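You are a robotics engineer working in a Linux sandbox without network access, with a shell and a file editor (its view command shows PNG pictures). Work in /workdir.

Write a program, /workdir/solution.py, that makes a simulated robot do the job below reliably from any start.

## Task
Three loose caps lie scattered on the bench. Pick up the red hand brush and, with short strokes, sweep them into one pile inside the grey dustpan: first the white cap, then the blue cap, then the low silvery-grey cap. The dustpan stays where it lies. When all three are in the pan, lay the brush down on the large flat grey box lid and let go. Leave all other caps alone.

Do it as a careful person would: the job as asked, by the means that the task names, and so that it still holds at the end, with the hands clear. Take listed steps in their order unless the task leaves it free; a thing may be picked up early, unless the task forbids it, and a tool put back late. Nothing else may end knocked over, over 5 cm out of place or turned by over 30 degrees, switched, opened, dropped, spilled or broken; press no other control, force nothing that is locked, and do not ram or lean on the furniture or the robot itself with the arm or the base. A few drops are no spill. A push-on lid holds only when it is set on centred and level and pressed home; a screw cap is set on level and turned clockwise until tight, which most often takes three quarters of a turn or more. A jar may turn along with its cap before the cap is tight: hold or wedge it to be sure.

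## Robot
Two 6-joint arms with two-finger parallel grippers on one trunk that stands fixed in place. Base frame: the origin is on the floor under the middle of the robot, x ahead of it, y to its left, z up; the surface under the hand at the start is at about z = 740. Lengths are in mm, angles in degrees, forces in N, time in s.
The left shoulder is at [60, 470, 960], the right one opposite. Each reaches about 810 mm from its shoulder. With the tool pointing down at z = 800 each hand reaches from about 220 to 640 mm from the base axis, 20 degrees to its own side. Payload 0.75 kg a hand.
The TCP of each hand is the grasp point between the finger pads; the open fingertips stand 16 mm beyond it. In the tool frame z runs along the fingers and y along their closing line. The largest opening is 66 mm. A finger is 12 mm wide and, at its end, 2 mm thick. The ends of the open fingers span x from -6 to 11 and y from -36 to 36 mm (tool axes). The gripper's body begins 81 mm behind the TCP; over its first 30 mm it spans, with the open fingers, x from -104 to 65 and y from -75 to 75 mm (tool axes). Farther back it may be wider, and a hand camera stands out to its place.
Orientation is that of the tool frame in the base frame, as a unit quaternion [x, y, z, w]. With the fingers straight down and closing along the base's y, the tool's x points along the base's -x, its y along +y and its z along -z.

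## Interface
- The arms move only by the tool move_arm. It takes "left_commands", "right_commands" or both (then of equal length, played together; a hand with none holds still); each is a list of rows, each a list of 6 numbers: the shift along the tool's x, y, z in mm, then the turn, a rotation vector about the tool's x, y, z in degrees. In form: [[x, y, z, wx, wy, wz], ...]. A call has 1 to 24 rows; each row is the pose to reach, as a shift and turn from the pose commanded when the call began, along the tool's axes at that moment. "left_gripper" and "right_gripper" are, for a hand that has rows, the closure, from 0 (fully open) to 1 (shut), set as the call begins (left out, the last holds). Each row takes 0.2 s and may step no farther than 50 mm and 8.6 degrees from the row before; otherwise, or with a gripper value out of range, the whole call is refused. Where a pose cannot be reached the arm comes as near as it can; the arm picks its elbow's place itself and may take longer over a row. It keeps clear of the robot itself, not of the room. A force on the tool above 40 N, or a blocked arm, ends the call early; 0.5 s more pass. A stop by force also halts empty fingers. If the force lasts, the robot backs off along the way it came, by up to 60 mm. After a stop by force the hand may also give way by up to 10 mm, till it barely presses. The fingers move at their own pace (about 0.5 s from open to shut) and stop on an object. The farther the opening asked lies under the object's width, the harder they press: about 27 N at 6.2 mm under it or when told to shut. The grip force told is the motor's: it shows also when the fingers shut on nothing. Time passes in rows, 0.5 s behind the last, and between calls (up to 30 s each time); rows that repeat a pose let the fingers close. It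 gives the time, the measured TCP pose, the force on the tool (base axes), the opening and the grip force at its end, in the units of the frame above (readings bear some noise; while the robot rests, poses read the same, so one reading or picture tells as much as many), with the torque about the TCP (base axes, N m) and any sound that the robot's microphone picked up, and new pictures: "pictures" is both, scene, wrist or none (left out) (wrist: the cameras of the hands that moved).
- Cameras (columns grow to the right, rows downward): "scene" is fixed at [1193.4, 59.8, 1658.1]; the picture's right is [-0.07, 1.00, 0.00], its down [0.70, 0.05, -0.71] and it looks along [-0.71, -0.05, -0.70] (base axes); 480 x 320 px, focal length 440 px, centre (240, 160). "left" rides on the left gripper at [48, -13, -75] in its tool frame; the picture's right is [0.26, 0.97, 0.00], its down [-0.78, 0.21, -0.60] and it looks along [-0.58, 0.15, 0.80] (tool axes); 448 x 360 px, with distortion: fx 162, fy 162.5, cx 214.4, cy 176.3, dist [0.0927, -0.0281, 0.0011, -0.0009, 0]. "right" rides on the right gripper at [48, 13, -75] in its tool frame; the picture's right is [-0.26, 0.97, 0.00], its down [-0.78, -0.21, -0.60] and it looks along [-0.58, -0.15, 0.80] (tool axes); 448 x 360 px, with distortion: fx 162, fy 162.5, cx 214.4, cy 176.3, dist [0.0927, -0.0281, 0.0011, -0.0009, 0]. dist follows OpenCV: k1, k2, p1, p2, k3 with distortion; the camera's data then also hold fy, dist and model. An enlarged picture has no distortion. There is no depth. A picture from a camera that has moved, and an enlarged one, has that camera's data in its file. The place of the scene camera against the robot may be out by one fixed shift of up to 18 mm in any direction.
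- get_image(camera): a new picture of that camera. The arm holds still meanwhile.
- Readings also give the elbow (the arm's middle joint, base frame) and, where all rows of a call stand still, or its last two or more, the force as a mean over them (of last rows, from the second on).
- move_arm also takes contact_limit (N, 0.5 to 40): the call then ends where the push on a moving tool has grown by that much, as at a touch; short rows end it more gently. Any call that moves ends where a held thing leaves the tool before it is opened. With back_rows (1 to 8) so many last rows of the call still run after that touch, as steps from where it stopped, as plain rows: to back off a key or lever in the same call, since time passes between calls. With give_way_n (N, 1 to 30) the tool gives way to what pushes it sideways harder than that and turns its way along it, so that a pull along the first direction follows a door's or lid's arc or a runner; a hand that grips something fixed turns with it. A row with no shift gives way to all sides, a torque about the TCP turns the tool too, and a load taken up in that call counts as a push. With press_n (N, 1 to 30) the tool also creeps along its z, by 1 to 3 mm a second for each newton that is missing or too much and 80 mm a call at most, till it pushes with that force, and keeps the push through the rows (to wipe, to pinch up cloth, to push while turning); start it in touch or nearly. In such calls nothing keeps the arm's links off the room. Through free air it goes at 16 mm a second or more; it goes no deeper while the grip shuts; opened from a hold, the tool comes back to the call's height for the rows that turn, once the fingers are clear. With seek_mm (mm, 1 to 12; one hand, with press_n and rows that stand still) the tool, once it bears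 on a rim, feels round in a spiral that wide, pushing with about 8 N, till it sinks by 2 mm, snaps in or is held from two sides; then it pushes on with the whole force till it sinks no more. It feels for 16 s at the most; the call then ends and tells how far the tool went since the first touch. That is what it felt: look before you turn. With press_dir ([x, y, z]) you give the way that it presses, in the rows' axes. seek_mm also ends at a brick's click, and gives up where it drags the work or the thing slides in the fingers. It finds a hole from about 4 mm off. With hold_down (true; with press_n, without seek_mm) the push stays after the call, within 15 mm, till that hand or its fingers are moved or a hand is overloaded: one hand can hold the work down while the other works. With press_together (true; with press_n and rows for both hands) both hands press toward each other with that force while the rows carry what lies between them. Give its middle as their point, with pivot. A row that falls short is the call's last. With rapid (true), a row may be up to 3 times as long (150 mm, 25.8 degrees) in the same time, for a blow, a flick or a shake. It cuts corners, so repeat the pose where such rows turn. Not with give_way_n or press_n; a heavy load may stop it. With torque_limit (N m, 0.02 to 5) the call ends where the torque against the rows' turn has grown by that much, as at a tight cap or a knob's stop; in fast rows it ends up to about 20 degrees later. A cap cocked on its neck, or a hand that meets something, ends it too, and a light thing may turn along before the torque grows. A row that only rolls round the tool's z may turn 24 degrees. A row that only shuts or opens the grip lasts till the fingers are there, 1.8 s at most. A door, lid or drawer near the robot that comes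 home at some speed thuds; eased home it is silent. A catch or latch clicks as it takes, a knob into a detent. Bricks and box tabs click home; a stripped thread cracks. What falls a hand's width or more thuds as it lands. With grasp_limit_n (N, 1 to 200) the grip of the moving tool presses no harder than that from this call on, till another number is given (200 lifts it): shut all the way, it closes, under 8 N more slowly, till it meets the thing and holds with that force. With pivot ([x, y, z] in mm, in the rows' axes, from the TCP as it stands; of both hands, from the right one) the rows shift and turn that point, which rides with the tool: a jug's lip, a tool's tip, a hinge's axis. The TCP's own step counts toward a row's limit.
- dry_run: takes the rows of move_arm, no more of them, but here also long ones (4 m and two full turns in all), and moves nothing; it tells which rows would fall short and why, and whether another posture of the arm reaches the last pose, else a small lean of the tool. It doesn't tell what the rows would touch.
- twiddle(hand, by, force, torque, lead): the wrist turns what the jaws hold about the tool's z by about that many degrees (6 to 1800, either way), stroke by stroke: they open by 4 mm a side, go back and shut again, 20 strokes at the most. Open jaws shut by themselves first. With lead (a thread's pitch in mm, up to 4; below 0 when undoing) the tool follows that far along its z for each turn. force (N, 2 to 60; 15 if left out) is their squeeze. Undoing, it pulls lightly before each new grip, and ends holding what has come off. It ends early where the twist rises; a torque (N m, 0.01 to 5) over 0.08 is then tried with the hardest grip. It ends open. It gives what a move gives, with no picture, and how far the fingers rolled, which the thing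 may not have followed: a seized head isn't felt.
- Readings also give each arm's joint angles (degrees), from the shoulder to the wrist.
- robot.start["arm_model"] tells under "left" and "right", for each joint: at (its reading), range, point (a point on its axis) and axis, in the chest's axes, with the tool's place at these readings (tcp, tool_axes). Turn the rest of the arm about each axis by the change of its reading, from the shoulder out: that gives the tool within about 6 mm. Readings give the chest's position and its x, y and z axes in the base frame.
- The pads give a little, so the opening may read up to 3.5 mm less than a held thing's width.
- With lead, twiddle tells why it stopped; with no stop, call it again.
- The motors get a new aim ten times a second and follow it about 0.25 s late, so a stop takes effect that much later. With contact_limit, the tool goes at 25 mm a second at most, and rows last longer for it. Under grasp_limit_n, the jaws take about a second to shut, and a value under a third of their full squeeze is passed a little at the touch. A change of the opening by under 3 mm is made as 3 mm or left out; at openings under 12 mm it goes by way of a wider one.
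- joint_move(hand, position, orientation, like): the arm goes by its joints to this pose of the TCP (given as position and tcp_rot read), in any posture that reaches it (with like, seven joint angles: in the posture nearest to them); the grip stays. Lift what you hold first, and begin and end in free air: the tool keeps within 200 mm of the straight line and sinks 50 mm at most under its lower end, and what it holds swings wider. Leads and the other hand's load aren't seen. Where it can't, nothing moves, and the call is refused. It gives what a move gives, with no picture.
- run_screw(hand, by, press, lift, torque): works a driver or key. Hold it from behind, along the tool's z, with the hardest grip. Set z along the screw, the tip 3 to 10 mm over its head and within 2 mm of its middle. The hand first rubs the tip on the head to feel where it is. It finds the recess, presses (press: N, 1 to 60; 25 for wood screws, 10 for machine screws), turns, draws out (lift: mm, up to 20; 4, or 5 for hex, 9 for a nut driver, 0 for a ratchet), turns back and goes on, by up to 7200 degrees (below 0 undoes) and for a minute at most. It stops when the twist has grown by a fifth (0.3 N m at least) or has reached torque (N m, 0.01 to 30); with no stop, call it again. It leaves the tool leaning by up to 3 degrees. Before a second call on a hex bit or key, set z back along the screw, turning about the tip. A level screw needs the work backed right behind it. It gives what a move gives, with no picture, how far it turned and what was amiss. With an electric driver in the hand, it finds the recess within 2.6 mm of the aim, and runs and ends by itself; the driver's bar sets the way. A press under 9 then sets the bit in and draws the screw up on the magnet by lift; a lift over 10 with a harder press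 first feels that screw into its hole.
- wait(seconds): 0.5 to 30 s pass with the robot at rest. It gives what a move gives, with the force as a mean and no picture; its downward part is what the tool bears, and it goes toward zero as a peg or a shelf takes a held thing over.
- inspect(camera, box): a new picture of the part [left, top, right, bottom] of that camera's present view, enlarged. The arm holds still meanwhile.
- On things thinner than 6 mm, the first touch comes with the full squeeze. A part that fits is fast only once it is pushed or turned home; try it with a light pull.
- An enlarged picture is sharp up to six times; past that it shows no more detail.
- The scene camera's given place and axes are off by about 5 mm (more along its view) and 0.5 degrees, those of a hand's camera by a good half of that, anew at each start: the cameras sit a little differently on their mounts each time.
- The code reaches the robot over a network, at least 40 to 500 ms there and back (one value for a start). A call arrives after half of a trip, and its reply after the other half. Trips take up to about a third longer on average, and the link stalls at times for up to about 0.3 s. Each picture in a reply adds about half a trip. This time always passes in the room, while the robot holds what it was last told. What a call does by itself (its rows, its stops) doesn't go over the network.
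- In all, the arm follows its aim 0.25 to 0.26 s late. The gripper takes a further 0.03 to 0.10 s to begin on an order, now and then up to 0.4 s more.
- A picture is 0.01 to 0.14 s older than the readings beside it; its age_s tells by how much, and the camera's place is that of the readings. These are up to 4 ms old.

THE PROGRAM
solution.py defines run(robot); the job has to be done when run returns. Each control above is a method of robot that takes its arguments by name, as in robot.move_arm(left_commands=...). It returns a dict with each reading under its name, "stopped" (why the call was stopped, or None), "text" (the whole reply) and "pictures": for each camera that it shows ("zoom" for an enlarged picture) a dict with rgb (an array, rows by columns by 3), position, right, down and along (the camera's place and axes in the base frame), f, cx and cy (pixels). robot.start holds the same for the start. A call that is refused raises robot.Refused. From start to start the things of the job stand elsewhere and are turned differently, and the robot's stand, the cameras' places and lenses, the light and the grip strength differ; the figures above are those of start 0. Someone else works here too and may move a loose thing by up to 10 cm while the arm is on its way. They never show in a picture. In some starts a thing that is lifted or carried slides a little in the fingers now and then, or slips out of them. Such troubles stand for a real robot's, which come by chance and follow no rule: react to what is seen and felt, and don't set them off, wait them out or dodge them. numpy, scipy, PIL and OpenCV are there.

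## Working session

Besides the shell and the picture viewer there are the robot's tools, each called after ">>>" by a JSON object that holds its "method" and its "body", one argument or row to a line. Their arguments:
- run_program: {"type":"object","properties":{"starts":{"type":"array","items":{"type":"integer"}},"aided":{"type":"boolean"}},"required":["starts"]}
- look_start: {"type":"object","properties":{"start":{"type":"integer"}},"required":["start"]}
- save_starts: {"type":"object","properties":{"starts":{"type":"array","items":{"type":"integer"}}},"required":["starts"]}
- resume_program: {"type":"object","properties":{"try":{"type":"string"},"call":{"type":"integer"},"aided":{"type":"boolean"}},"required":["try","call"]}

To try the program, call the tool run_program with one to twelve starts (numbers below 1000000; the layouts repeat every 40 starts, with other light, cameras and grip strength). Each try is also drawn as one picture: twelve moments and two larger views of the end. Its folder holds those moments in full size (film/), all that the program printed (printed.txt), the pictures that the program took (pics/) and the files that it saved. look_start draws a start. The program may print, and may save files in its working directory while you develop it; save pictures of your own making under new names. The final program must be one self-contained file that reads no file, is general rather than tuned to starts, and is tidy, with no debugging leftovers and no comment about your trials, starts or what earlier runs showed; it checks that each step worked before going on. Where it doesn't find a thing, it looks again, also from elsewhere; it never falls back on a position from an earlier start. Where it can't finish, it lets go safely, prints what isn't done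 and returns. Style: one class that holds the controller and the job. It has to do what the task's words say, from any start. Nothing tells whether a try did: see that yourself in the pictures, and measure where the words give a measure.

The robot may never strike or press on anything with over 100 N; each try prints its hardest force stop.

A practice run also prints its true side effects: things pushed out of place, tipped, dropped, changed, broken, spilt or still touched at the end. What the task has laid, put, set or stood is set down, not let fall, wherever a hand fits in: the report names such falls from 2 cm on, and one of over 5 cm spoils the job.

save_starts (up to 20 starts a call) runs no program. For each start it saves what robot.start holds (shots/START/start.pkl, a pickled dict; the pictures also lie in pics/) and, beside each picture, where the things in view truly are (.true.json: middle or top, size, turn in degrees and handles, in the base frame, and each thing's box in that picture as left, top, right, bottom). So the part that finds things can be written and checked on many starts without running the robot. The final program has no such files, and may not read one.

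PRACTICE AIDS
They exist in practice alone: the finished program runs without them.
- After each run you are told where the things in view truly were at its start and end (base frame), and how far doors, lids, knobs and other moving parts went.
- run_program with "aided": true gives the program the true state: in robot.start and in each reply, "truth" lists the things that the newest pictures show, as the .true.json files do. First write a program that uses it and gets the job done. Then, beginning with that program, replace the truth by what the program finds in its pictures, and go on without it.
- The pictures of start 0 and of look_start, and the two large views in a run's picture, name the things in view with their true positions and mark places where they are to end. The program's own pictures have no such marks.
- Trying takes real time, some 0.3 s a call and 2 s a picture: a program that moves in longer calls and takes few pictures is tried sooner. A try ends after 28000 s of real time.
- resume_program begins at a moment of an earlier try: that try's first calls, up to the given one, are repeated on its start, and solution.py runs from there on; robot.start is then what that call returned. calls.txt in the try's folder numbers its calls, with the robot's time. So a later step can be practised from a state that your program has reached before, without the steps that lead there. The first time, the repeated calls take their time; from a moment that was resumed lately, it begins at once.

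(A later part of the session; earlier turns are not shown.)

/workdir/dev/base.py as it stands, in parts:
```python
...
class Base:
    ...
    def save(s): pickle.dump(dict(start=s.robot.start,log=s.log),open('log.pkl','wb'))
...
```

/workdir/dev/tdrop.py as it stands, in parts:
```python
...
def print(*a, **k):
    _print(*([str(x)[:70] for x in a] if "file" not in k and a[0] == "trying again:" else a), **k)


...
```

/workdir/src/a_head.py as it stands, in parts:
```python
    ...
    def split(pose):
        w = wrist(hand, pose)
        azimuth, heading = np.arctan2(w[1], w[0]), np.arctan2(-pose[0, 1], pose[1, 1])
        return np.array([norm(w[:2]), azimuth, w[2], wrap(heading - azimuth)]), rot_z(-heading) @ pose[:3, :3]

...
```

```bash
cd /workdir && cat src/d_look.py
```

```text
    def see_cap(self, name, ring):
        """Update a cap from a ring that was taken for it."""
        view, height = ring.view, CAPS[name] + 1
        rim = ring.rims[CAPS[name]]
        value = np.array([*rim[:2], BENCH, 0, 0, 0])
        if not self.known(name) or norm(rim[:2] - self.spot_of(name)[:2]) > 9:
            self.guess(name, value)
        start = self.state.copy()
        start[SLOT[name]] = value
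        pixel = ring.pixels[CAPS[name]]
        state, cov, _, _ = self.solve(view, name, np.array([(0, 0, height)] * 2), pixel, np.eye(2), 1.2, start)
        self.accept(name, state, cov)

    def track_caps(self, view, middle, lost):
        """Update the caps that a view shows round a place, and give their names; a lost cap may be anywhere."""
        rings = self.rings(view, middle[:2] - 170, middle[:2] + 170)

        def merit(name, ring):
            if ring is None:
                return 0.0
            if (ring.blue > 0.35) != (name == "blue"):
                return -np.inf
            spread = 8 + min(12, np.sqrt(self.cov[SLOT[name], SLOT[name]][0, 0]))
            looks = {"white": 8 * min(0, ring.light - 0.05), "grey": -4 * max(0, ring.light - 0.1), "blue": 2}[name]
            strayed = np.log1p((norm((ring.spot - self.spot_of(name))[:2]) / spread) ** 2)
            return 16 * (ring.score - 0.36) + looks - (min(strayed, 2.2) if name == lost else strayed)

        best = max(permutations(rings + [None] * len(CAPS), len(CAPS)), key=lambda pick: sum(map(merit, CAPS, pick)))
        seen = [(name, ring) for name, ring in zip(CAPS, best) if ring]
        for name, ring in seen:
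            self.see_cap(name, ring)
        return [name for name, _ in seen]

    def search_caps(self, views):
        """Find the caps anywhere in these views and tell them apart by their colour."""
        groups = []
        rings = [ring for view in views for ring in self.rings(view, np.array([150, -350]), np.array([820, 560]))]
        for ring in sorted(rings, key=lambda ring: -ring.score):
            near = [group for group in groups if norm((group[0].spot - ring.spot)[:2]) < 32]
            if near:
                near[0].append(ring)
            elif ring.score > 0.52:
                groups.append([ring])
        groups.sort(key=lambda group: -sum(ring.score - 0.4 for ring in group))
        blue = [group for group in groups if group[0].blue > 0.35]
        pale = [group for group in groups if group[0].blue <= 0.35][:2]
        pale.sort(key=lambda group: -min(ring.light for ring in group))
        if not blue or len(pale) < 2:
            return False
        white, grey = (min(ring.light for ring in group) for group in pale)
        if white < grey + 0.08:
            return False
        for name, group in zip(CAPS, (pale[0], blue[0], pale[1])):
            for ring in group:
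                self.see_cap(name, ring)
        return True

    # ---------------------------------------------------------------- looking

    def survey(self):
        """Find everything, from more and more places till all is found."""
        views = []
        for stations in SURVEY:
            for station in stations:
                targets = {hand: tool(at, heading * DEG, tilt * DEG)
                           for hand, (at, heading, tilt) in zip(SIDE, (station[:3], station[3:]))}
                self.move({hand: self.flight(hand, target) for hand, target in targets.items()}, pictures=True)
                views += [self.view_of(hand) for hand in SIDE]
            left, right = views[0::2], views[1::2]
            if not self.known("pan"):
                self.search(left[-len(stations):], "pan", (520, 300), (300, 320), ALL_ROUND)
            if not self.known("bench"):
                self.search(left, "bench", (210, 500), (80, 220), np.arange(-3, 4) * 2 * DEG)
            if not self.known("lid"):
                self.search(right, "lid", (560, -300), (220, 300), np.arange(0, 180, 3) * DEG)
                for view, name in product(views, ("lid", "bench")):
                    if self.known(name) and (view.hand == "left") == (name == "lid"):
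                        self.track(view, name)
            if not self.known("brush"):
                self.search_brush(right, (360, -280), (240, 340))
            if self.known("bench") and not self.known("white"):
                self.search_caps(views)
            missing = [name for name in (*EDGES, *CAPS) if not self.known(name)]
            if not missing:
                return
        raise RuntimeError("not found: " + ", ".join(missing))

    def viewpoint(self, hand, wanted, welcome, tried):
        """A pose from which the hand's camera sees the wanted points, and if it can the welcome ones."""
        holding, lens, land = self.holder == hand, self.lens[hand], self.terrain(CAPS)
        if holding:
            tilts, heights, aims = (40, 26), (0, 60), ((-0.62, -0.66), (-0.85, -0.58), (-0.5, -0.5), (-0.9, -0.8))
        else:
            tilts, heights, aims = (0, 18, 36), (110, 190), ((0.1, -0.55), (0.5, -0.5), (-0.2, -0.7), (0.05, -0.3))
        points, middle = np.vstack([wanted, welcome]), wanted.mean(0)
        now, options = inverse(hand, self.pose(hand)), []
        for heading, tilt, height in product(np.arange(0, 360, 15) * DEG, tilts, heights):
            upright = tool(shoulder(hand) * [1, 1, 0] + [250, 0, 0], heading, tilt * DEG)
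            upright = raised(upright, self.aloft(hand, upright)[2, 3] + height)
            for x, y in aims:
                camera = upright @ lens.mount
                ray = camera[:3, :3] @ [x * SIDE[hand], y, 1]
                pose = shifted(upright, middle - camera[:3, 3] - ray * (middle[2] - camera[2, 3]) / ray[2])
                if not reachable(hand, pose, self.grip if holding else None):
                    continue
                camera = pose @ lens.mount
                eye = camera[:3, 3]
                seen = sample(lens.free[holding], project(lens, camera, points)[None])[0] > 0
                sight = points + (eye - points) * (np.linspace(3, 50, 30)[:, None, None] / (eye[2] - points[:, 2:]))
                seen &= (land.height[cells_at(sight)] < sight[..., 2] - BENCH).all(0)
                score = 10 * seen[:len(wanted)].mean() + 2.5 * seen[len(wanted):].sum() / max(len(welcome), 1)
                score -= 0.8 * abs(inverse(hand, pose) - now).max() + norm(eye - middle) / 250
                options.append((score - sum(4 * np.exp(-(norm(eye - other) / 110) ** 2) for other in tried), pose))
        return max(options, key=lambda option: option[0])[1] if options else None

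    def look(self, hand, wanted, welcome=np.zeros((0, 3)), tried=None):
        """Take a picture of some points, and update the pan, the lid and the bench from it."""
        if self.holder == "left" and self.seat()[1] > MOST_SLIDE:
            self.put_aside()
        pose = self.viewpoint(hand, wanted, welcome, tried or [])
        if pose is None:
            return None
        self.fly(hand, pose, pictures=True)
        view = self.view_of(hand)
        if tried is not None:
            tried.append((pose @ view.lens.mount)[:3, 3])
        self.loosen(hand, WOBBLE_SPREAD / 2)
        self.loosen("pan", [1.5, 1.5, 0, 0.3 * DEG, 0, 0])
        view.seen = {name: self.track(view, name) for name in ("pan", "bench", "lid")}
        self.pan_age = {True: 0, None: self.pan_age + 1, False: np.inf}[view.seen["pan"]]
        self.note_seat(view)
        return view

    def note_seat(self, view):
        """Measure how the brush sits in the left hand, by where its head ends and how wide its handle shows."""
        if not self.holder == view.hand == "left":
            return
        lens, camera, middle = view.lens, GRIP["left"] @ view.lens.mount, np.array([GRIP_ALONG, 0, HANDLE_HEIGHT])
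        slopes = np.arange(24, -40, -0.25) * DEG
        ends = middle + [[rot_y(slope) @ [HEAD_ARM, side, -0.5] for slope in slopes] for side in range(-12, 13, 4)]
        cast = np.median((view.colour - view.grey[..., None])[(view.free > 0) & (view.red < 0.1)], 0)
        red, green, blue = np.moveaxis(sample(view.colour, project(lens, camera, ends)) - cast, -1, 0)
        pink = np.median(red - green - 0.2 * np.maximum(0, green - blue), 0)
        slope = slopes[np.clip(pink - 0.12, -0.1, 0.03).cumsum().argmax()]
        pixels = grid((170, 1), (440, 170), 3, 0)[..., :2].reshape(-1, 2)
        rays = cv2.undistortPoints(((pixels - lens.centre) / lens.focal)[:, None], np.eye(3), np.array(lens.dist))[:, 0]
        rays = np.column_stack([rays, np.ones(len(rays))]) @ camera[:3, :3].T
        votes = np.where(sample(view.red, pixels[None])[0] > 0.25, 1, -0.6)

        def agreement(seat):
            axis, offset = rot_y(slope - seat[0] / HEAD_ARM)[:, 0], middle + [0, seat[1], -seat[0]] - camera[:3, 3]
            across = np.cross(axis, rays)
            ahead = np.cross(across, axis) @ offset > 0
            return (ahead & (abs(across @ offset) < HANDLE_RADIUS * norm(across))) @ votes

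        slide, _ = max(product(range(-12, 27), (-3, -1.5, 0, 1.5, 3)), key=agreement)
        self.seats.append((slope, slide + 3.5))  # the handle's corners make it look that much nearer

    def seat(self):
        """The pitch of the brush in the left hand and how far it has slid down; in doubt, its tip is taken as low."""
        slope, slide = np.maximum(np.median(self.seats[-3:], 0), self.seats[-1])
        return slope - slide / HEAD_ARM, slide

    def lip_points(self):
        return apply(self.pose_of("pan"), list(product((0, PAN_LIP), np.linspace(-118, 118, 7), [8])))

    def find_pan(self, hand):
        views, tried = [], []
        for _ in range(4):
            view = self.look(hand, self.lip_points(), tried=tried)
            if view is None:
                break
            views.append(view)
            if view.seen["pan"]:
                return
        if not views or not self.search(views, "pan", self.spot_of("pan")[:2], (160, 160), ALL_ROUND):
            raise RuntimeError("the dustpan isn't to be seen")
        self.pan_age = 0

    def find_cap(self, name):
        """Look at a cap: where it should be, then round that place, then all over the bench."""
        last, tried = self.spot_of(name), []
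        spots = [last, last] + [last + 100 * way(a * DEG) for a in range(0, 360, 72)]
        spots += sorted(grid((270, -150), (760, 560), 160, BENCH).reshape(-1, 3), key=lambda spot: norm(spot - last))
        ring = np.array([r * way(a * DEG) + [0, 0, z] for r, z in ((29, 10), (48, 26)) for a in range(0, 360, 45)])
        for count in range(len(spots)):
            spot = spots[count]
            near = norm(spot - self.spot_of("pan")) < 260
            view = self.look("left", spot + ring, self.lip_points()[:None if near else 0], tried)
            if view is not None and name in self.track_caps(view, spot, name if count else None):
                if not count or norm(self.spot_of(name) - spot) < 40:
                    return
                spots.insert(count + 1, self.spot_of(name))
        raise RuntimeError(f"the {name} cap isn't to be seen")

    def brush_points(self):
        return apply(self.pose_of("brush"), list(product(np.linspace(-160, 160, 9), (-30, 30), [HANDLE_HEIGHT])))

    def over_lid(self, points):
        return (abs(local(self.pose_of("lid"), points)[..., :2]) < LID_HALF).all(-1)

    def find_brush(self):
        """Look at the brush from two places or more, with the nearer hand, and find out how it lies."""
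        last, views, tried = self.spot_of("brush"), [], []
        points, z = self.brush_points(), BENCH + LID_HEIGHT * self.over_lid(apply(self.pose_of("brush"), BRUSH_MIDDLE))
        for shift in [np.zeros(3)] * 3 + [170 * way(a * DEG) for a in range(0, 360, 60)]:
            view = self.look("left" if (last + shift)[1] > -30 else "right", points + shift, tried=tried)
            views += [view] if view is not None else []
            if len(views) > 1 and self.search_brush(views[-3:], (last + shift)[:2], (170, 170), z):
                return
        self.found.discard("brush")
        self.survey()

    def check_brush(self, hand):
        """Whether the hand sees the brush, its butt too, from close by where the map has it; the map is refined."""
        before, tried = self.spot_of("brush"), []
        self.loosen("brush", [4, 4, 1, 1 * DEG, 0, 0])
        for _ in range(3):
            view = self.look(hand, self.brush_points(), tried=tried)
            if view is None or not self.track(view, "brush") or norm(self.spot_of("brush") - before) > 25:
                return False
            if (self.snap(view, "brush", self.state, 2)[0][:, 0] < -128).sum() > 2:
                break
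        return True
```

>>> {"method": "run_program", "body": {
  "starts": [400,401,402,403,404,405,406,407,408,409,410,411]
}}

```text
start 400: the program ran to its end; ended at 387 s after 135 calls; force stops 0; side effects: none; picture: runs/066_start400/film.png
truly, at the start (base frame, mm): hand brush middle [349.0, -351.0, 779.0], turned -46.0 degrees; ribbed cap middle [607.0, -54.0, 753.0], turned -121.0 degrees; dustpan middle [494.0, 318.0, 772.0], turned -87.0 degrees; ribbed cap middle [436.0, -46.0, 753.0], turned 19.0 degrees; short-shot cap middle [331.0, 56.0, 748.0], turned 116.0 degrees; packing box lid middle [620.0, -324.0, 749.0], turned 85.0 degrees
truly, at the end (base frame, mm): hand brush middle [618.0, -319.0, 797.0], turned 100.0 degrees; ribbed cap middle [494.0, 294.0, 757.0], turned -123.0 degrees; dustpan middle [494.0, 319.0, 772.0], turned -88.0 degrees; ribbed cap middle [466.0, 244.0, 757.0], turned 19.0 degrees; short-shot cap middle [523.0, 237.0, 753.0], turned 115.0 degrees; packing box lid middle [620.0, -324.0, 749.0], turned 85.0 degrees; marker pen middle [540.0, -700.0, 749.0], turned -70.0 degrees
truly, parts that move: right bench drawer slides from 0 (shut) to 360 (open) mm: 0 at the start, 0 to 0 on the way, 0 at the end; left bench drawer slides from 0 (shut) to 360 (open) mm: 0 at the start, 0 to 0 on the way, 0 at the end; mould cleaner spray button slides from 0 (shut) to 3 (open) mm: -0 at the start, -0 to -0 on the way, -0 at the end; mould release spray button slides from 0 (shut) to 3 (open) mm: -0 at the start, -0 to -0 on the way, -0 at the end; rust guard spray button slides from 0 (shut) to 3 (open) mm: -0 at the start, -0 to -0 on the way, -0 at the end

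start 401: the program ran to its end; ended at 434 s after 143 calls; force stops 0; side effects: none; picture: runs/066_start401/film.png
truly, at the start (base frame, mm): hand brush middle [344.0, -335.0, 779.0], turned 6.0 degrees; ribbed cap middle [593.0, -17.0, 753.0], turned -41.0 degrees; dustpan middle [631.0, 334.0, 772.0], turned 136.0 degrees; ribbed cap middle [430.0, -25.0, 753.0], turned 61.0 degrees; short-shot cap middle [343.0, 98.0, 748.0], turned 144.0 degrees; packing box lid middle [640.0, -290.0, 749.0], turned -90.0 degrees; left bench drawer middle [383.0, 150.0, 616.0], slid to 0.0 (shut 0.0, open 360.0)
truly, at the end (base frame, mm): hand brush middle [351.0, 380.0, 779.0], turned -90.0 degrees; dustpan middle [635.0, 331.0, 772.0], turned 137.0 degrees; ribbed cap middle [430.0, -25.0, 753.0], turned 61.0 degrees; short-shot cap middle [343.0, 98.0, 748.0], turned 144.0 degrees; packing box lid middle [640.0, -290.0, 749.0], turned -90.0 degrees; marker pen middle [540.0, -650.0, 749.0], turned -70.0 degrees
truly, parts that move: left bench drawer slides from 0 (shut) to 360 (open) mm: 0 at the start, 0 to 0 on the way, 0 at the end; right bench drawer slides from 0 (shut) to 360 (open) mm: 0 at the start, 0 to 0 on the way, 0 at the end; mould cleaner spray button slides from 0 (shut) to 3 (open) mm: -0 at the start, -0 to -0 on the way, -0 at the end
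stopping: the white cap isn't to be seen; not done: the white cap isn't in the pan, the blue cap isn't in the pan, the grey cap isn't in the pan, the brush isn't on the lid

start 402: the program ran to its end; ended at 762 s after 294 calls; force stops 0; side effects: none; picture: runs/066_start402/film.png
truly, at the start (base frame, mm): hand brush middle [279.0, -293.0, 779.0], turned 63.0 degrees; ribbed cap middle [568.0, -47.0, 753.0], turned 175.0 degrees; dustpan middle [627.0, 219.0, 772.0], turned 151.0 degrees; ribbed cap middle [390.0, -55.0, 753.0], turned -3.0 degrees; short-shot cap middle [231.0, 39.0, 748.0], turned -165.0 degrees; packing box lid middle [555.0, -273.0, 749.0], turned -88.0 degrees; left bench drawer middle [333.0, 100.0, 616.0], slid to 0.0 (shut 0.0, open 360.0)
truly, at the end (base frame, mm): hand brush middle [555.0, -274.0, 797.0], turned 107.0 degrees; ribbed cap middle [613.0, 246.0, 757.0], turned -168.0 degrees; dustpan middle [627.0, 219.0, 772.0], turned 151.0 degrees; ribbed cap middle [574.0, 203.0, 757.0], turned -12.0 degrees; short-shot cap middle [552.0, 256.0, 753.0], turned -172.0 degrees; packing box lid middle [555.0, -273.0, 749.0], turned -88.0 degrees; marker pen middle [490.0, -700.0, 749.0], turned -70.0 degrees
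truly, parts that move: left bench drawer slides from 0 (shut) to 360 (open) mm: 0 at the start, 0 to 0 on the way, 0 at the end; mould cleaner spray button slides from 0 (shut) to 3 (open) mm: -0 at the start, -0 to -0 on the way, -0 at the end; right bench drawer slides from 0 (shut) to 360 (open) mm: 0 at the start, 0 to 0 on the way, 0 at the end; mould release spray button slides from 0 (shut) to 3 (open) mm: -0 at the start, -0 to -0 on the way, -0 at the end
trying again: the brush left the hand

start 403: the program ran to its end; ended at 101 s after 29 calls; force stops 0; side effects: none; picture: runs/066_start403/film.png
truly, at the start (base frame, mm): hand brush middle [240.0, -185.0, 779.0], turned -80.0 degrees; ribbed cap middle [566.0, -104.0, 753.0], turned 4.0 degrees; dustpan middle [425.0, 294.0, 772.0], turned -91.0 degrees; ribbed cap middle [337.0, -46.0, 753.0], turned 156.0 degrees; short-shot cap middle [269.0, 49.0, 748.0], turned -76.0 degrees; packing box lid middle [540.0, -340.0, 749.0], turned -90.0 degrees; mould cleaner spray button middle [800.0, -245.0, 929.0], slid to -0.0 (shut 0.0, open 3.0); spare wear plate middle [730.0, -370.0, 751.0], turned -90.0 degrees; mould cleaner spray can middle [800.0, -245.0, 829.0], turned 175.0 degrees
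truly, at the end (base frame, mm): hand brush middle [210.0, -161.0, 770.0], turned -88.0 degrees; ribbed cap middle [566.0, -104.0, 753.0], turned 4.0 degrees; dustpan middle [425.0, 294.0, 772.0], turned -91.0 degrees; ribbed cap middle [337.0, -46.0, 753.0], turned 156.0 degrees; short-shot cap middle [269.0, 49.0, 748.0], turned -76.0 degrees; packing box lid middle [540.0, -340.0, 749.0], turned -90.0 degrees; marker pen middle [440.0, -700.0, 749.0], turned -70.0 degrees; sponge middle [540.0, -690.0, 756.0]
truly, parts that move: mould cleaner spray button slides from 0 (shut) to 3 (open) mm: -0 at the start, -0 to -0 on the way, -0 at the end
trying again: the brush isn't where it was
stopping: no hand reaches the brush; not done: the white cap isn't in the pan, the blue cap isn't in the pan, the grey cap isn't in the pan, the brush isn't on the lid

start 404: the program ran to its end; ended at 1583 s after 630 calls; force stops 1, the hardest at 40 N; side effects: none; picture: runs/066_start404/film.png
truly, at the start (base frame, mm): hand brush middle [379.0, -182.0, 779.0], turned 100.0 degrees; ribbed cap middle [526.0, -41.0, 753.0], turned 153.0 degrees; dustpan middle [573.0, 293.0, 772.0], turned 62.0 degrees; ribbed cap middle [400.0, 10.0, 753.0], turned -90.0 degrees; short-shot cap middle [264.0, 94.0, 748.0], turned 130.0 degrees; packing box lid middle [567.0, -292.0, 749.0], turned 87.0 degrees
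truly, at the end (base frame, mm): hand brush middle [374.0, 198.0, 779.0], turned -75.0 degrees; ribbed cap middle [578.0, 317.0, 757.0], turned 111.0 degrees; dustpan middle [572.0, 293.0, 772.0], turned 62.0 degrees; ribbed cap middle [632.0, 335.0, 757.0], turned -96.0 degrees; short-shot cap middle [264.0, 94.0, 748.0], turned 130.0 degrees; packing box lid middle [567.0, -292.0, 749.0], turned 87.0 degrees; marker pen middle [490.0, -650.0, 749.0], turned -70.0 degrees; sponge middle [590.0, -640.0, 756.0]
truly, parts that move: right bench drawer slides from 0 (shut) to 360 (open) mm: 0 at the start, 0 to 0 on the way, 0 at the end; mould cleaner spray button slides from 0 (shut) to 3 (open) mm: -0 at the start, -0 to -0 on the way, -0 at the end
trying again: stopped in row 14 (left hand): the force on the tool passed its limit at 40 N (the readings are from after the stop); the commanded pose is now the measured one
trying again: the brush isn't where it was
trying again: the brush isn't where it was
trying again: the brush left the hand
stopping: the brush can't take the grey cap to the pan's mouth; not done: the grey cap isn't in the pan, the brush isn't on the lid

start 405: the program ran to its end; ended at 720 s after 253 calls; force stops 0; side effects: none; picture: runs/066_start405/film.png
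truly, at the start (base frame, mm): hand brush middle [254.0, -257.0, 779.0], turned -87.0 degrees; ribbed cap middle [623.0, -106.0, 753.0], turned 93.0 degrees; dustpan middle [584.0, 315.0, 772.0], turned -33.0 degrees; ribbed cap middle [411.0, 12.0, 753.0], turned 108.0 degrees; short-shot cap middle [247.0, 86.0, 748.0], turned 105.0 degrees; packing box lid middle [480.0, -322.0, 749.0], turned 162.0 degrees; left bench drawer middle [333.0, 150.0, 616.0], slid to 0.0 (shut 0.0, open 360.0)
truly, at the end (base frame, mm): hand brush middle [477.0, -321.0, 797.0], turned 178.0 degrees; ribbed cap middle [631.0, 373.0, 756.0], turned 97.0 degrees; dustpan middle [584.0, 315.0, 772.0], turned -33.0 degrees; ribbed cap middle [655.0, 322.0, 757.0], turned 5.0 degrees; short-shot cap middle [624.0, 275.0, 752.0], turned 118.0 degrees; packing box lid middle [480.0, -322.0, 749.0], turned 162.0 degrees; marker pen middle [490.0, -650.0, 749.0], turned -70.0 degrees; sponge middle [590.0, -640.0, 756.0]
truly, parts that move: left bench drawer slides from 0 (shut) to 360 (open) mm: 0 at the start, 0 to 0 on the way, 0 at the end; right bench drawer slides from 0 (shut) to 360 (open) mm: 0 at the start, 0 to 0 on the way, 0 at the end; mould cleaner spray button slides from 0 (shut) to 3 (open) mm: -0 at the start, -0 to -0 on the way, -0 at the end; power off button slides from 0 (shut) to 3 (open) mm: -0 at the start, -0 to -0 on the way, -0 at the end; power on button slides from 0 (shut) to 3 (open) mm: -0 at the start, -0 to -0 on the way, -0 at the end; emergency stop button slides from 0 (shut) to 6 (open) mm: 0 at the start, 0 to 0 on the way, 0 at the end

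start 406: the program ran to its end; ended at 556 s after 183 calls; force stops 0; side effects: none; picture: runs/066_start406/film.png
truly, at the start (base frame, mm): hand brush middle [322.0, -199.0, 779.0], turned 41.0 degrees; ribbed cap middle [607.0, 80.0, 753.0], turned -39.0 degrees; dustpan middle [538.0, 385.0, 772.0], turned -23.0 degrees; ribbed cap middle [462.0, 77.0, 753.0], turned -147.0 degrees; short-shot cap middle [256.0, 123.0, 748.0], turned -10.0 degrees; packing box lid middle [597.0, -276.0, 749.0], turned -81.0 degrees; left bench drawer middle [383.0, 200.0, 616.0], slid to 0.0 (shut 0.0, open 360.0)
truly, at the end (base frame, mm): hand brush middle [593.0, -270.0, 797.0], turned 115.0 degrees; ribbed cap middle [544.0, 346.0, 757.0], turned -19.0 degrees; dustpan middle [535.0, 386.0, 772.0], turned -22.0 degrees; ribbed cap middle [601.0, 331.0, 757.0], turned -105.0 degrees; short-shot cap middle [618.0, 400.0, 752.0], turned -3.0 degrees; packing box lid middle [597.0, -276.0, 749.0], turned -81.0 degrees; marker pen middle [540.0, -600.0, 749.0], turned -70.0 degrees
truly, parts that move: left bench drawer slides from 0 (shut) to 360 (open) mm: 0 at the start, 0 to 0 on the way, 0 at the end; right bench drawer slides from 0 (shut) to 360 (open) mm: 0 at the start, 0 to 0 on the way, 0 at the end; mould cleaner spray button slides from 0 (shut) to 3 (open) mm: -0 at the start, -0 to -0 on the way, -0 at the end; mould release spray button slides from 0 (shut) to 3 (open) mm: -0 at the start, -0 to -0 on the way, -0 at the end

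start 407: the program ran to its end; ended at 1099 s after 443 calls; force stops 0; side effects: none; picture: runs/066_start407/film.png
truly, at the start (base frame, mm): hand brush middle [361.0, -276.0, 779.0], turned 88.0 degrees; ribbed cap middle [588.0, -30.0, 753.0], turned 134.0 degrees; dustpan middle [506.0, 302.0, 772.0], turned 2.0 degrees; ribbed cap middle [434.0, 5.0, 753.0], turned 8.0 degrees; short-shot cap middle [346.0, 107.0, 748.0], turned 101.0 degrees; packing box lid middle [603.0, -290.0, 749.0], turned 92.0 degrees; left bench drawer middle [383.0, 150.0, 616.0], slid to 0.0 (shut 0.0, open 360.0)
truly, at the end (base frame, mm): hand brush middle [599.0, -282.0, 797.0], turned 107.0 degrees; ribbed cap middle [538.0, 293.0, 757.0], turned 106.0 degrees; dustpan middle [502.0, 303.0, 772.0], turned 1.0 degrees; ribbed cap middle [573.0, 247.0, 757.0], turned -115.0 degrees; short-shot cap middle [595.0, 300.0, 753.0], turned 85.0 degrees; packing box lid middle [603.0, -290.0, 749.0], turned 92.0 degrees; marker pen middle [540.0, -650.0, 749.0], turned -70.0 degrees
truly, parts that move: left bench drawer slides from 0 (shut) to 360 (open) mm: 0 at the start, 0 to 0 on the way, 0 at the end; right bench drawer slides from 0 (shut) to 360 (open) mm: 0 at the start, 0 to 0 on the way, 0 at the end; mould cleaner spray button slides from 0 (shut) to 3 (open) mm: -0 at the start, -0 to -0 on the way, -0 at the end; mould release spray button slides from 0 (shut) to 3 (open) mm: -0 at the start, -0 to -0 on the way, -0 at the end; rust guard spray button slides from 0 (shut) to 3 (open) mm: -0 at the start, -0 to -0 on the way, -0 at the end
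trying again: the brush left the hand
trying again: the brush isn't where it was
trying again: the brush left the hand

start 408: the program ran to its end; ended at 555 s after 229 calls; force stops 0; side effects: none; picture: runs/066_start408/film.png
truly, at the start (base frame, mm): hand brush middle [288.0, -254.0, 779.0], turned -80.0 degrees; ribbed cap middle [618.0, 60.0, 753.0], turned -141.0 degrees; dustpan middle [520.0, 330.0, 772.0], turned -120.0 degrees; ribbed cap middle [354.0, 56.0, 753.0], turned -39.0 degrees; short-shot cap middle [249.0, 148.0, 748.0], turned -145.0 degrees; packing box lid middle [537.0, -287.0, 749.0], turned -89.0 degrees
truly, at the end (base frame, mm): hand brush middle [536.0, -285.0, 797.0], turned 107.0 degrees; ribbed cap middle [498.0, 308.0, 757.0], turned -114.0 degrees; dustpan middle [520.0, 330.0, 772.0], turned -120.0 degrees; ribbed cap middle [520.0, 244.0, 757.0], turned -64.0 degrees; short-shot cap middle [466.0, 261.0, 753.0], turned -158.0 degrees; packing box lid middle [537.0, -287.0, 749.0], turned -89.0 degrees; marker pen middle [440.0, -600.0, 749.0], turned -70.0 degrees; sponge middle [540.0, -590.0, 756.0]
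truly, parts that move: mould release spray button slides from 0 (shut) to 3 (open) mm: -0 at the start, -0 to -0 on the way, -0 at the end; mould cleaner spray button slides from 0 (shut) to 3 (open) mm: -0 at the start, -0 to -0 on the way, -0 at the end
trying again: the brush left the hand

start 409: the program ran to its end; ended at 880 s after 361 calls; force stops 0; side effects: none; picture: runs/066_start409/film.png
truly, at the start (base frame, mm): hand brush middle [307.0, -247.0, 779.0], turned 63.0 degrees; ribbed cap middle [596.0, -68.0, 753.0], turned -67.0 degrees; dustpan middle [627.0, 233.0, 772.0], turned 171.0 degrees; ribbed cap middle [411.0, -36.0, 753.0], turned -29.0 degrees; short-shot cap middle [246.0, 30.0, 748.0], turned -53.0 degrees; packing box lid middle [590.0, -340.0, 749.0], turned -90.0 degrees
truly, at the end (base frame, mm): hand brush middle [585.0, -339.0, 797.0], turned 104.0 degrees; ribbed cap middle [597.0, 241.0, 757.0], turned -67.0 degrees; dustpan middle [627.0, 233.0, 772.0], turned 171.0 degrees; ribbed cap middle [575.0, 168.0, 757.0], turned -53.0 degrees; short-shot cap middle [538.0, 211.0, 753.0], turned -69.0 degrees; packing box lid middle [590.0, -340.0, 749.0], turned -90.0 degrees; marker pen middle [490.0, -700.0, 749.0], turned -70.0 degrees
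truly, parts that move: mould cleaner spray button slides from 0 (shut) to 3 (open) mm: -0 at the start, -0 to -0 on the way, -0 at the end; left bench drawer slides from 0 (shut) to 360 (open) mm: 0 at the start, 0 to 0 on the way, 0 at the end; mould release spray button slides from 0 (shut) to 3 (open) mm: -0 at the start, -0 to -0 on the way, -0 at the end; power off button slides from 0 (shut) to 3 (open) mm: -0 at the start, -0 to -0 on the way, -0 at the end
trying again: the brush isn't where it was

start 410: the program ran to its end; ended at 110 s after 44 calls; force stops 0; side effects: none; picture: runs/066_start410/film.png
truly, at the start (base frame, mm): hand brush middle [436.0, -242.0, 779.0], turned 73.0 degrees; ribbed cap middle [593.0, 33.0, 753.0], turned -36.0 degrees; dustpan middle [640.0, 319.0, 772.0], turned 59.0 degrees; ribbed cap middle [450.0, 10.0, 753.0], turned -90.0 degrees; short-shot cap middle [345.0, 107.0, 748.0], turned 154.0 degrees; packing box lid middle [640.0, -290.0, 749.0], turned -90.0 degrees
truly, at the end (base frame, mm): hand brush middle [424.0, 246.0, 779.0], turned -74.0 degrees; ribbed cap middle [593.0, 33.0, 753.0], turned -36.0 degrees; dustpan middle [640.0, 319.0, 772.0], turned 59.0 degrees; ribbed cap middle [450.0, 10.0, 753.0], turned -90.0 degrees; short-shot cap middle [345.0, 107.0, 748.0], turned 154.0 degrees; packing box lid middle [640.0, -290.0, 749.0], turned -90.0 degrees; marker pen middle [540.0, -650.0, 749.0], turned -70.0 degrees
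truly, parts that move: right bench drawer slides from 0 (shut) to 360 (open) mm: 0 at the start, 0 to 0 on the way, 0 at the end; mould cleaner spray button slides from 0 (shut) to 3 (open) mm: -0 at the start, -0 to -0 on the way, -0 at the end
stopping: the brush can't take the white cap to the pan's mouth; not done: the white cap isn't in the pan, the blue cap isn't in the pan, the grey cap isn't in the pan, the brush isn't on the lid

start 411: the program ran to its end; ended at 350 s after 127 calls; force stops 0; side effects: none; picture: runs/066_start411/film.png
truly, at the start (base frame, mm): hand brush middle [297.0, -315.0, 779.0], turned 58.0 degrees; ribbed cap middle [551.0, -90.0, 753.0], turned -48.0 degrees; dustpan middle [575.0, 255.0, 772.0], turned -81.0 degrees; ribbed cap middle [350.0, -40.0, 753.0], turned -90.0 degrees; short-shot cap middle [252.0, 51.0, 748.0], turned 11.0 degrees; packing box lid middle [540.0, -340.0, 749.0], turned -90.0 degrees; mould cleaner spray button middle [800.0, -245.0, 929.0], slid to -0.0 (shut 0.0, open 3.0)
truly, at the end (base frame, mm): hand brush middle [536.0, -331.0, 797.0], turned 106.0 degrees; ribbed cap middle [590.0, 230.0, 757.0], turned -43.0 degrees; dustpan middle [575.0, 255.0, 772.0], turned -81.0 degrees; ribbed cap middle [587.0, 173.0, 757.0], turned -104.0 degrees; short-shot cap middle [532.0, 156.0, 753.0], turned 11.0 degrees; packing box lid middle [540.0, -340.0, 749.0], turned -90.0 degrees; marker pen middle [440.0, -700.0, 749.0], turned -70.0 degrees; sponge middle [540.0, -690.0, 756.0]
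truly, parts that move: mould cleaner spray button slides from 0 (shut) to 3 (open) mm: -0 at the start, -0 to -0 on the way, -0 at the end; mould release spray button slides from 0 (shut) to 3 (open) mm: -0 at the start, -0 to -0 on the way, -0 at the end; power off button slides from 0 (shut) to 3 (open) mm: -0 at the start, -0 to -0 on the way, -0 at the end; power on button slides from 0 (shut) to 3 (open) mm: -0 at the start, -0 to -0 on the way, -0 at the end
```

View /workdir/runs/066_start401/film.png

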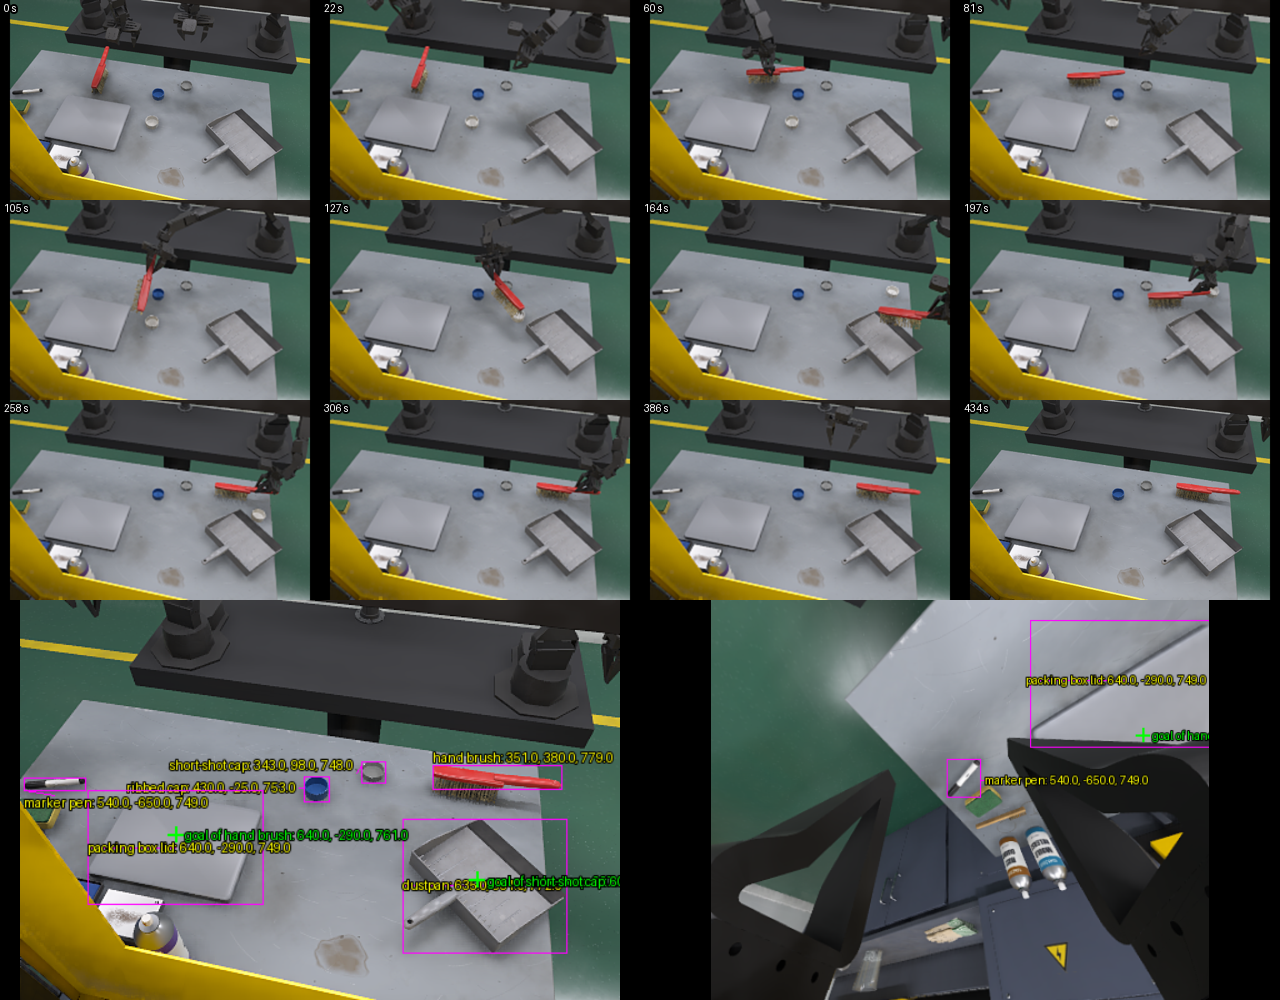

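```bash
cd /workdir; ls runs/066_start401 | head -20; ls runs/066_start401/pics | wc -l; head -c 1500 runs/066_start401/calls.txt; echo; cat dev/dbg.py
```

```text
calls.txt
film
film.png
pics
printed.txt
solution.py
166
1 3.5 s move_arm
2 5.7 s move_arm
3 9.3 s move_arm
4 13.7 s move_arm
5 16.3 s move_arm
6 21.6 s move_arm
7 24.4 s move_arm
8 42.2 s move_arm
9 45.3 s move_arm
10 48.0 s move_arm
11 50.2 s move_arm
12 51.9 s move_arm
13 54.1 s move_arm
14 57.7 s move_arm
15 59.9 s move_arm
16 61.4 s move_arm
17 63.0 s move_arm
18 64.5 s move_arm
19 66.0 s move_arm
20 67.3 s move_arm
21 69.1 s move_arm
22 70.8 s move_arm
23 72.8 s move_arm
24 76.6 s move_arm
25 81.0 s move_arm
26 83.5 s move_arm
27 85.6 s move_arm
28 87.5 s move_arm
29 91.0 s move_arm
30 92.6 s move_arm
31 93.9 s move_arm
32 98.6 s move_arm
33 104.8 s move_arm
34 109.2 s move_arm
35 112.2 s move_arm
36 115.8 s move_arm
37 120.2 s move_arm
38 123.3 s move_arm
39 126.7 s move_arm
40 131.5 s move_arm
41 134.9 s move_arm
42 138.7 s move_arm
43 143.1 s move_arm
44 146.6 s move_arm
45 153.4 s move_arm
46 156.6 s move_arm
47 160.9 s move_arm
48 164.5 s move_arm
49 169.3 s move_arm
50 171.5 s move_arm
51 173.1 s move_arm
52 174.7 s move_arm
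53 176.5 s move_arm
54 178.3 s move_arm
55 180.1 s move_arm
56 181.7 s move_arm
57 183.5 s move_arm
58 185.2 s move_arm
59 187.2 s move_arm
60 191.7 s move_arm
61 196.6 s move_arm
62 198.8 s move_arm
63 200.8 s move_arm
64 203.1 s move_arm
65 204.6 s move_arm
66 206.0 s move_arm
67 212.8 s move_arm
68 214.1 s move_arm
69 218.5 s move_arm
70 221.5 s move_arm
71 228.4 s move_arm
72 230.3 s move_arm
73 232.7 s move_arm
74 234.1 s move_arm
75 237.9 s move_arm
76 243.3 s move_arm
77 245.5 s move_arm
78 2


# ---- debugging footer
import pickle, time, traceback
np.set_printoptions(precision=1, suppress=True, linewidth=220)
LOG = open("log.txt", "w")


def log(*a):
    print(*a, file=LOG, flush=True)


class Tape:
    def __init__(s, robot):
        s.robot, s.start, s.Refused, s.n, s.pics = robot, robot.start, robot.Refused, 0, 0
        s.file = open("tape.pkl", "wb"); pickle.dump(("start", {}, dict(robot.start)), s.file)
        s.truth = []
        s.note(robot.start)

    def note(s, r):
        if r.get("truth"): s.truth = r["truth"]

    def __getattr__(s, name):
        def call(**k):
            r = getattr(s.robot, name)(**k); s.n += 1
            pickle.dump((name, k, dict(r, state=s.me.state.copy(), holder=s.me.holder)), s.file); s.file.flush(); s.note(r)
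            if r.get("stopped"): log("   STOPPED", s.n, r["stopped"][:50])
            return r
        return call


def true_of(truth, name, near):
    kinds = {"white": "ribbed cap", "blue": "ribbed cap", "grey": "short-shot cap", "pan": "dustpan", "lid": "packing box lid", "brush": "hand brush"}
    c = [t for t in truth if t["name"] == kinds.get(name)]
    if not c: return None
    t = min(c, key=lambda t: norm(np.array(t.get("centre", t.get("top")))[:2] - near[:2]))
    p, a = np.array(t.get("centre", t.get("top")), float), t.get("yaw", 0) * DEG
    if name == "pan": p, a = p + 171.5 * way(a), a + np.pi
    return p, a


def err(self, name):
    v = self.state[SLOT[name]]; t = true_of(self.robot.truth, name, v)
    o = f"{name}{v[:2].round().astype(int)}"
    if name not in CAPS: o += f"/{wrap(v[3]) / DEG:.0f}"
    if name == "brush": o += f"/r{v[5] / DEG:.0f}/z{v[2] - BENCH:.0f}"
    if t is not None:
        o += f" e{(v[:2] - t[0][:2]).round().astype(int)}"
        if name not in CAPS: o += f"/{wrap((v[3] - t[1]) * (2 if name == 'lid' else 1)) / DEG / (2 if name == 'lid' else 1):.1f}"
    return o


def traced(name, after=None):
    inner = getattr(Sweeper, name)

    def outer(self, *a, **k):
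        try:
            r = inner(self, *a, **k)
        except Exception as e:
            log(f"[{self.robot.n} {self.reply['time_s']:.0f}s] {name} raised {str(e)[:40]}"); raise
        log(f"[{self.robot.n} {self.reply['time_s']:.0f}s] {name}", after(self, r, *a, **k) if after else "")
        return r
    setattr(Sweeper, name, outer)


def stroke_text(self, st, name):
    at = local(self.pose_of("pan"), self.spot_of(name))[:2]
    if st is None: return f"{name} at {at} stays"
    return (f"{name} at {at} dir {wrap(st.direction) / DEG:.0f} turn {wrap(st.direction - self.state[SLOT['pan']][3]) / DEG:.0f} L {st.length} hold {(st.hold / [1, 1, DEG, DEG]).round()}"
            f" {'MOUNT gap %.0f' % st.gap if st.mounts else ''} price {st.price:.1f}")


def seat_text(self):
    return f"{self.seat()[0] / DEG:.0f}/{self.seat()[1]:.0f}" if self.seats else ""


def cap_text(self, r, name):
    e = getattr(self, "expected", {}).pop(name, None); o = ""
    if e is not None:
        d = rot_z(-e[1]) @ (self.spot_of(name) - e[0]); o = f" OFF along {d[0]:.0f} side {d[1]:.0f}"
    return err(self, name) + " " + err(self, "pan") + f" age {self.pan_age} seat {seat_text(self)} w {self.opening('left'):.1f}" + o


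def swept_text(self, r, name, st):
    self.expected = {name: (self.spot_of(name), st.direction)}
    return ""


traced("survey", lambda self, r: "\n   " + "\n   ".join(err(self, n) for n in (*EDGES, *CAPS)) + f"\n   offs {self.state[:12] / DEG}")
traced("take", lambda self, r, hand, *a: f"{hand} w {self.opening(hand):.1f} seat {seat_text(self)}")
traced("settle", lambda self, r: seat_text(self))
traced("put", lambda self, r, pose: err(self, "brush"))
traced("check_brush", lambda self, r, hand: f"{hand} {r} " + err(self, "brush"))
traced("search_brush", lambda self, r, *a: f"{r} " + err(self, "brush"))
traced("find_brush", lambda self, r: err(self, "brush"))
traced("find_pan", lambda self, r, hand: err(self, "pan"))
traced("find_lid", lambda self, r: err(self, "lid"))
traced("find_cap", cap_text)
traced("next_stroke", stroke_text)
traced("sweep_stroke", swept_text)
traced("look", lambda self, r, hand, *a, **k: f"{hand} {r.seen if r else None}")
traced("track_caps", lambda self, r, *a: r)


_print = print
def print(*a, **k):
    _print(*([str(x)[:70] for x in a] if "file" not in k and a[0] == "trying again:" else a), **k)


def run(robot):
    t = time.time(); s = Sweeper(Tape(robot)); s.robot.me = s
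    try:
        s.work()
    except Exception:
        log(traceback.format_exc()); print("CRASH", traceback.format_exc().splitlines()[-3:])
    print(f"calls {s.robot.n} swept {len(s.swept)} laid {s.laid} wall {time.time() - t:.0f}")
```

```bash
cd /workdir && ls runs/066_start401/pics | tr '\n' ' ' | head -c 3000; echo; sed -n 76,110p runs/066_start401/calls.txt | tr '\n' ';'; ls runs/066_start401/film; cat runs/066_start401/pics/$(ls runs/066_start401/pics | grep json | sed -n 60p)
```

```text
000_left.json 000_left.png 000_right.json 000_right.png 000_scene.json 000_scene.png 001_left.json 001_left.png 001_right.json 001_right.png 002_left.json 002_left.png 002_right.json 002_right.png 004_left.json 004_left.png 004_right.json 004_right.png 005_left.json 005_left.png 005_right.json 005_right.png 007_left.json 007_left.png 007_right.json 007_right.png 008_left.json 008_left.png 008_right.json 008_right.png 010_left.json 010_left.png 010_right.json 010_right.png 013_right.json 013_right.png 034_left.json 034_left.png 043_left.json 043_left.png 044_left.json 044_left.png 046_left.json 046_left.png 049_left.json 049_left.png 051_left.json 051_left.png 054_left.json 054_left.png 055_left.json 055_left.png 058_left.json 058_left.png 060_left.json 060_left.png 063_left.json 063_left.png 066_left.json 066_left.png 068_left.json 068_left.png 073_left.json 073_left.png 075_left.json 075_left.png 076_left.json 076_left.png 077_left.json 077_left.png 083_left.json 083_left.png 090_left.json 090_left.png 093_left.json 093_left.png 095_left.json 095_left.png 098_left.json 098_left.png 101_left.json 101_left.png 106_left.json 106_left.png 107_left.json 107_left.png 108_left.json 108_left.png 109_left.json 109_left.png 110_left.json 110_left.png 117_left.json 117_left.png 124_left.json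 124_left.png 125_left.json 125_left.png 127_left.json 127_left.png 129_left.json 129_left.png 133_left.json 133_left.png 134_left.json 134_left.png 135_left.json 135_left.png 137_left.json 137_left.png 138_left.json 138_left.png 139_left.json 139_left.png 140_left.json 140_left.png 146_left.json 146_left.png 148_left.json 148_left.png 149_left.json 149_left.png 150_left.json 150_left.png 151_left.json 151_left.png 152_left.json 152_left.png 154_left.json 154_left.png 155_left.json 155_left.png 156_left.json 156_left.png 157_left.json 157_left.png 158_left.json 158_left.png 159_left.json 159_left.png 161_left.json 161_left.png 162_left.json 162_left.png 163_left.json 163_left.png 164_left.json 164_left.png 167_left.json 167_left.png 168_left.json 168_left.png 169_left.json 169_left.png 170_left.json 170_left.png 171_left.json 171_left.png 172_left.json 172_left.png 174_left.json 174_left.png 175_left.json 175_left.png 177_left.json 177_left.png 
76 243.3 s move_arm;77 245.5 s move_arm;78 247.0 s move_arm;79 248.6 s move_arm;80 250.4 s move_arm;81 252.2 s move_arm;82 254.1 s move_arm;83 255.9 s move_arm;84 257.5 s move_arm;85 258.6 s move_arm;86 260.4 s move_arm;87 262.1 s move_arm;88 264.1 s move_arm;89 266.4 s move_arm;90 268.8 s move_arm;91 271.0 s move_arm;92 272.9 s move_arm;93 275.3 s move_arm;94 276.8 s move_arm;95 278.2 s move_arm;96 281.3 s move_arm;97 285.5 s move_arm;98 288.8 s move_arm;99 293.1 s move_arm;100 296.7 s move_arm;101 299.0 s move_arm;102 300.5 s move_arm;103 302.1 s move_arm;104 303.9 s move_arm;105 305.6 s move_arm;106 307.5 s move_arm;107 309.3 s move_arm;108 311.1 s move_arm;109 312.9 s move_arm;110 314.5 s move_arm;00_0s.png
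01_22s.png
02_60s.png
03_81s.png
04_105s.png
05_127s.png
06_164s.png
07_197s.png
08_258s.png
09_306s.png
10_386s.png
11_434s.png
{"position": [331.2, 542.4, 1005.5], "right": [0.4776, 0.863, -0.1649], "down": [0.3414, -0.0095, 0.9398], "along": [0.8096, -0.5052, -0.2992], "f": 162.0, "cx": 214.4, "cy": 176.3, "fy": 162.5, "dist": [0.0927, -0.0281, 0.0011, -0.0009, 0], "model": "radial", "age_s": 0.04}
```

```bash
cd /workdir && cat > dev/mont.py <<'EOF'
import sys, glob
from PIL import Image, ImageDraw
run, a, b = sys.argv[1], int(sys.argv[2]), int(sys.argv[3])
cols = int(sys.argv[4]) if len(sys.argv) > 4 else 3
files = [f for f in sorted(glob.glob(f"/workdir/runs/{run}/pics/*.png")) if a <= int(f.split("/")[-1].split("_")[0]) <= b]
W, H = 448, 360
im = Image.new("RGB", (W * cols, H * ((len(files) + cols - 1) // cols)))
for i, f in enumerate(files):
    t = Image.open(f).convert("RGB").resize((W, H)); ImageDraw.Draw(t).text((4, 345), f.split("/")[-1], fill="yellow")
    im.paste(t, (W * (i % cols), H * (i // cols)))
im.save("/workdir/pics/z.png"); print(len(files), im.size)
EOF
python3 dev/mont.py 066_start401 106 134
```

```text
12 (1344, 1440)
```

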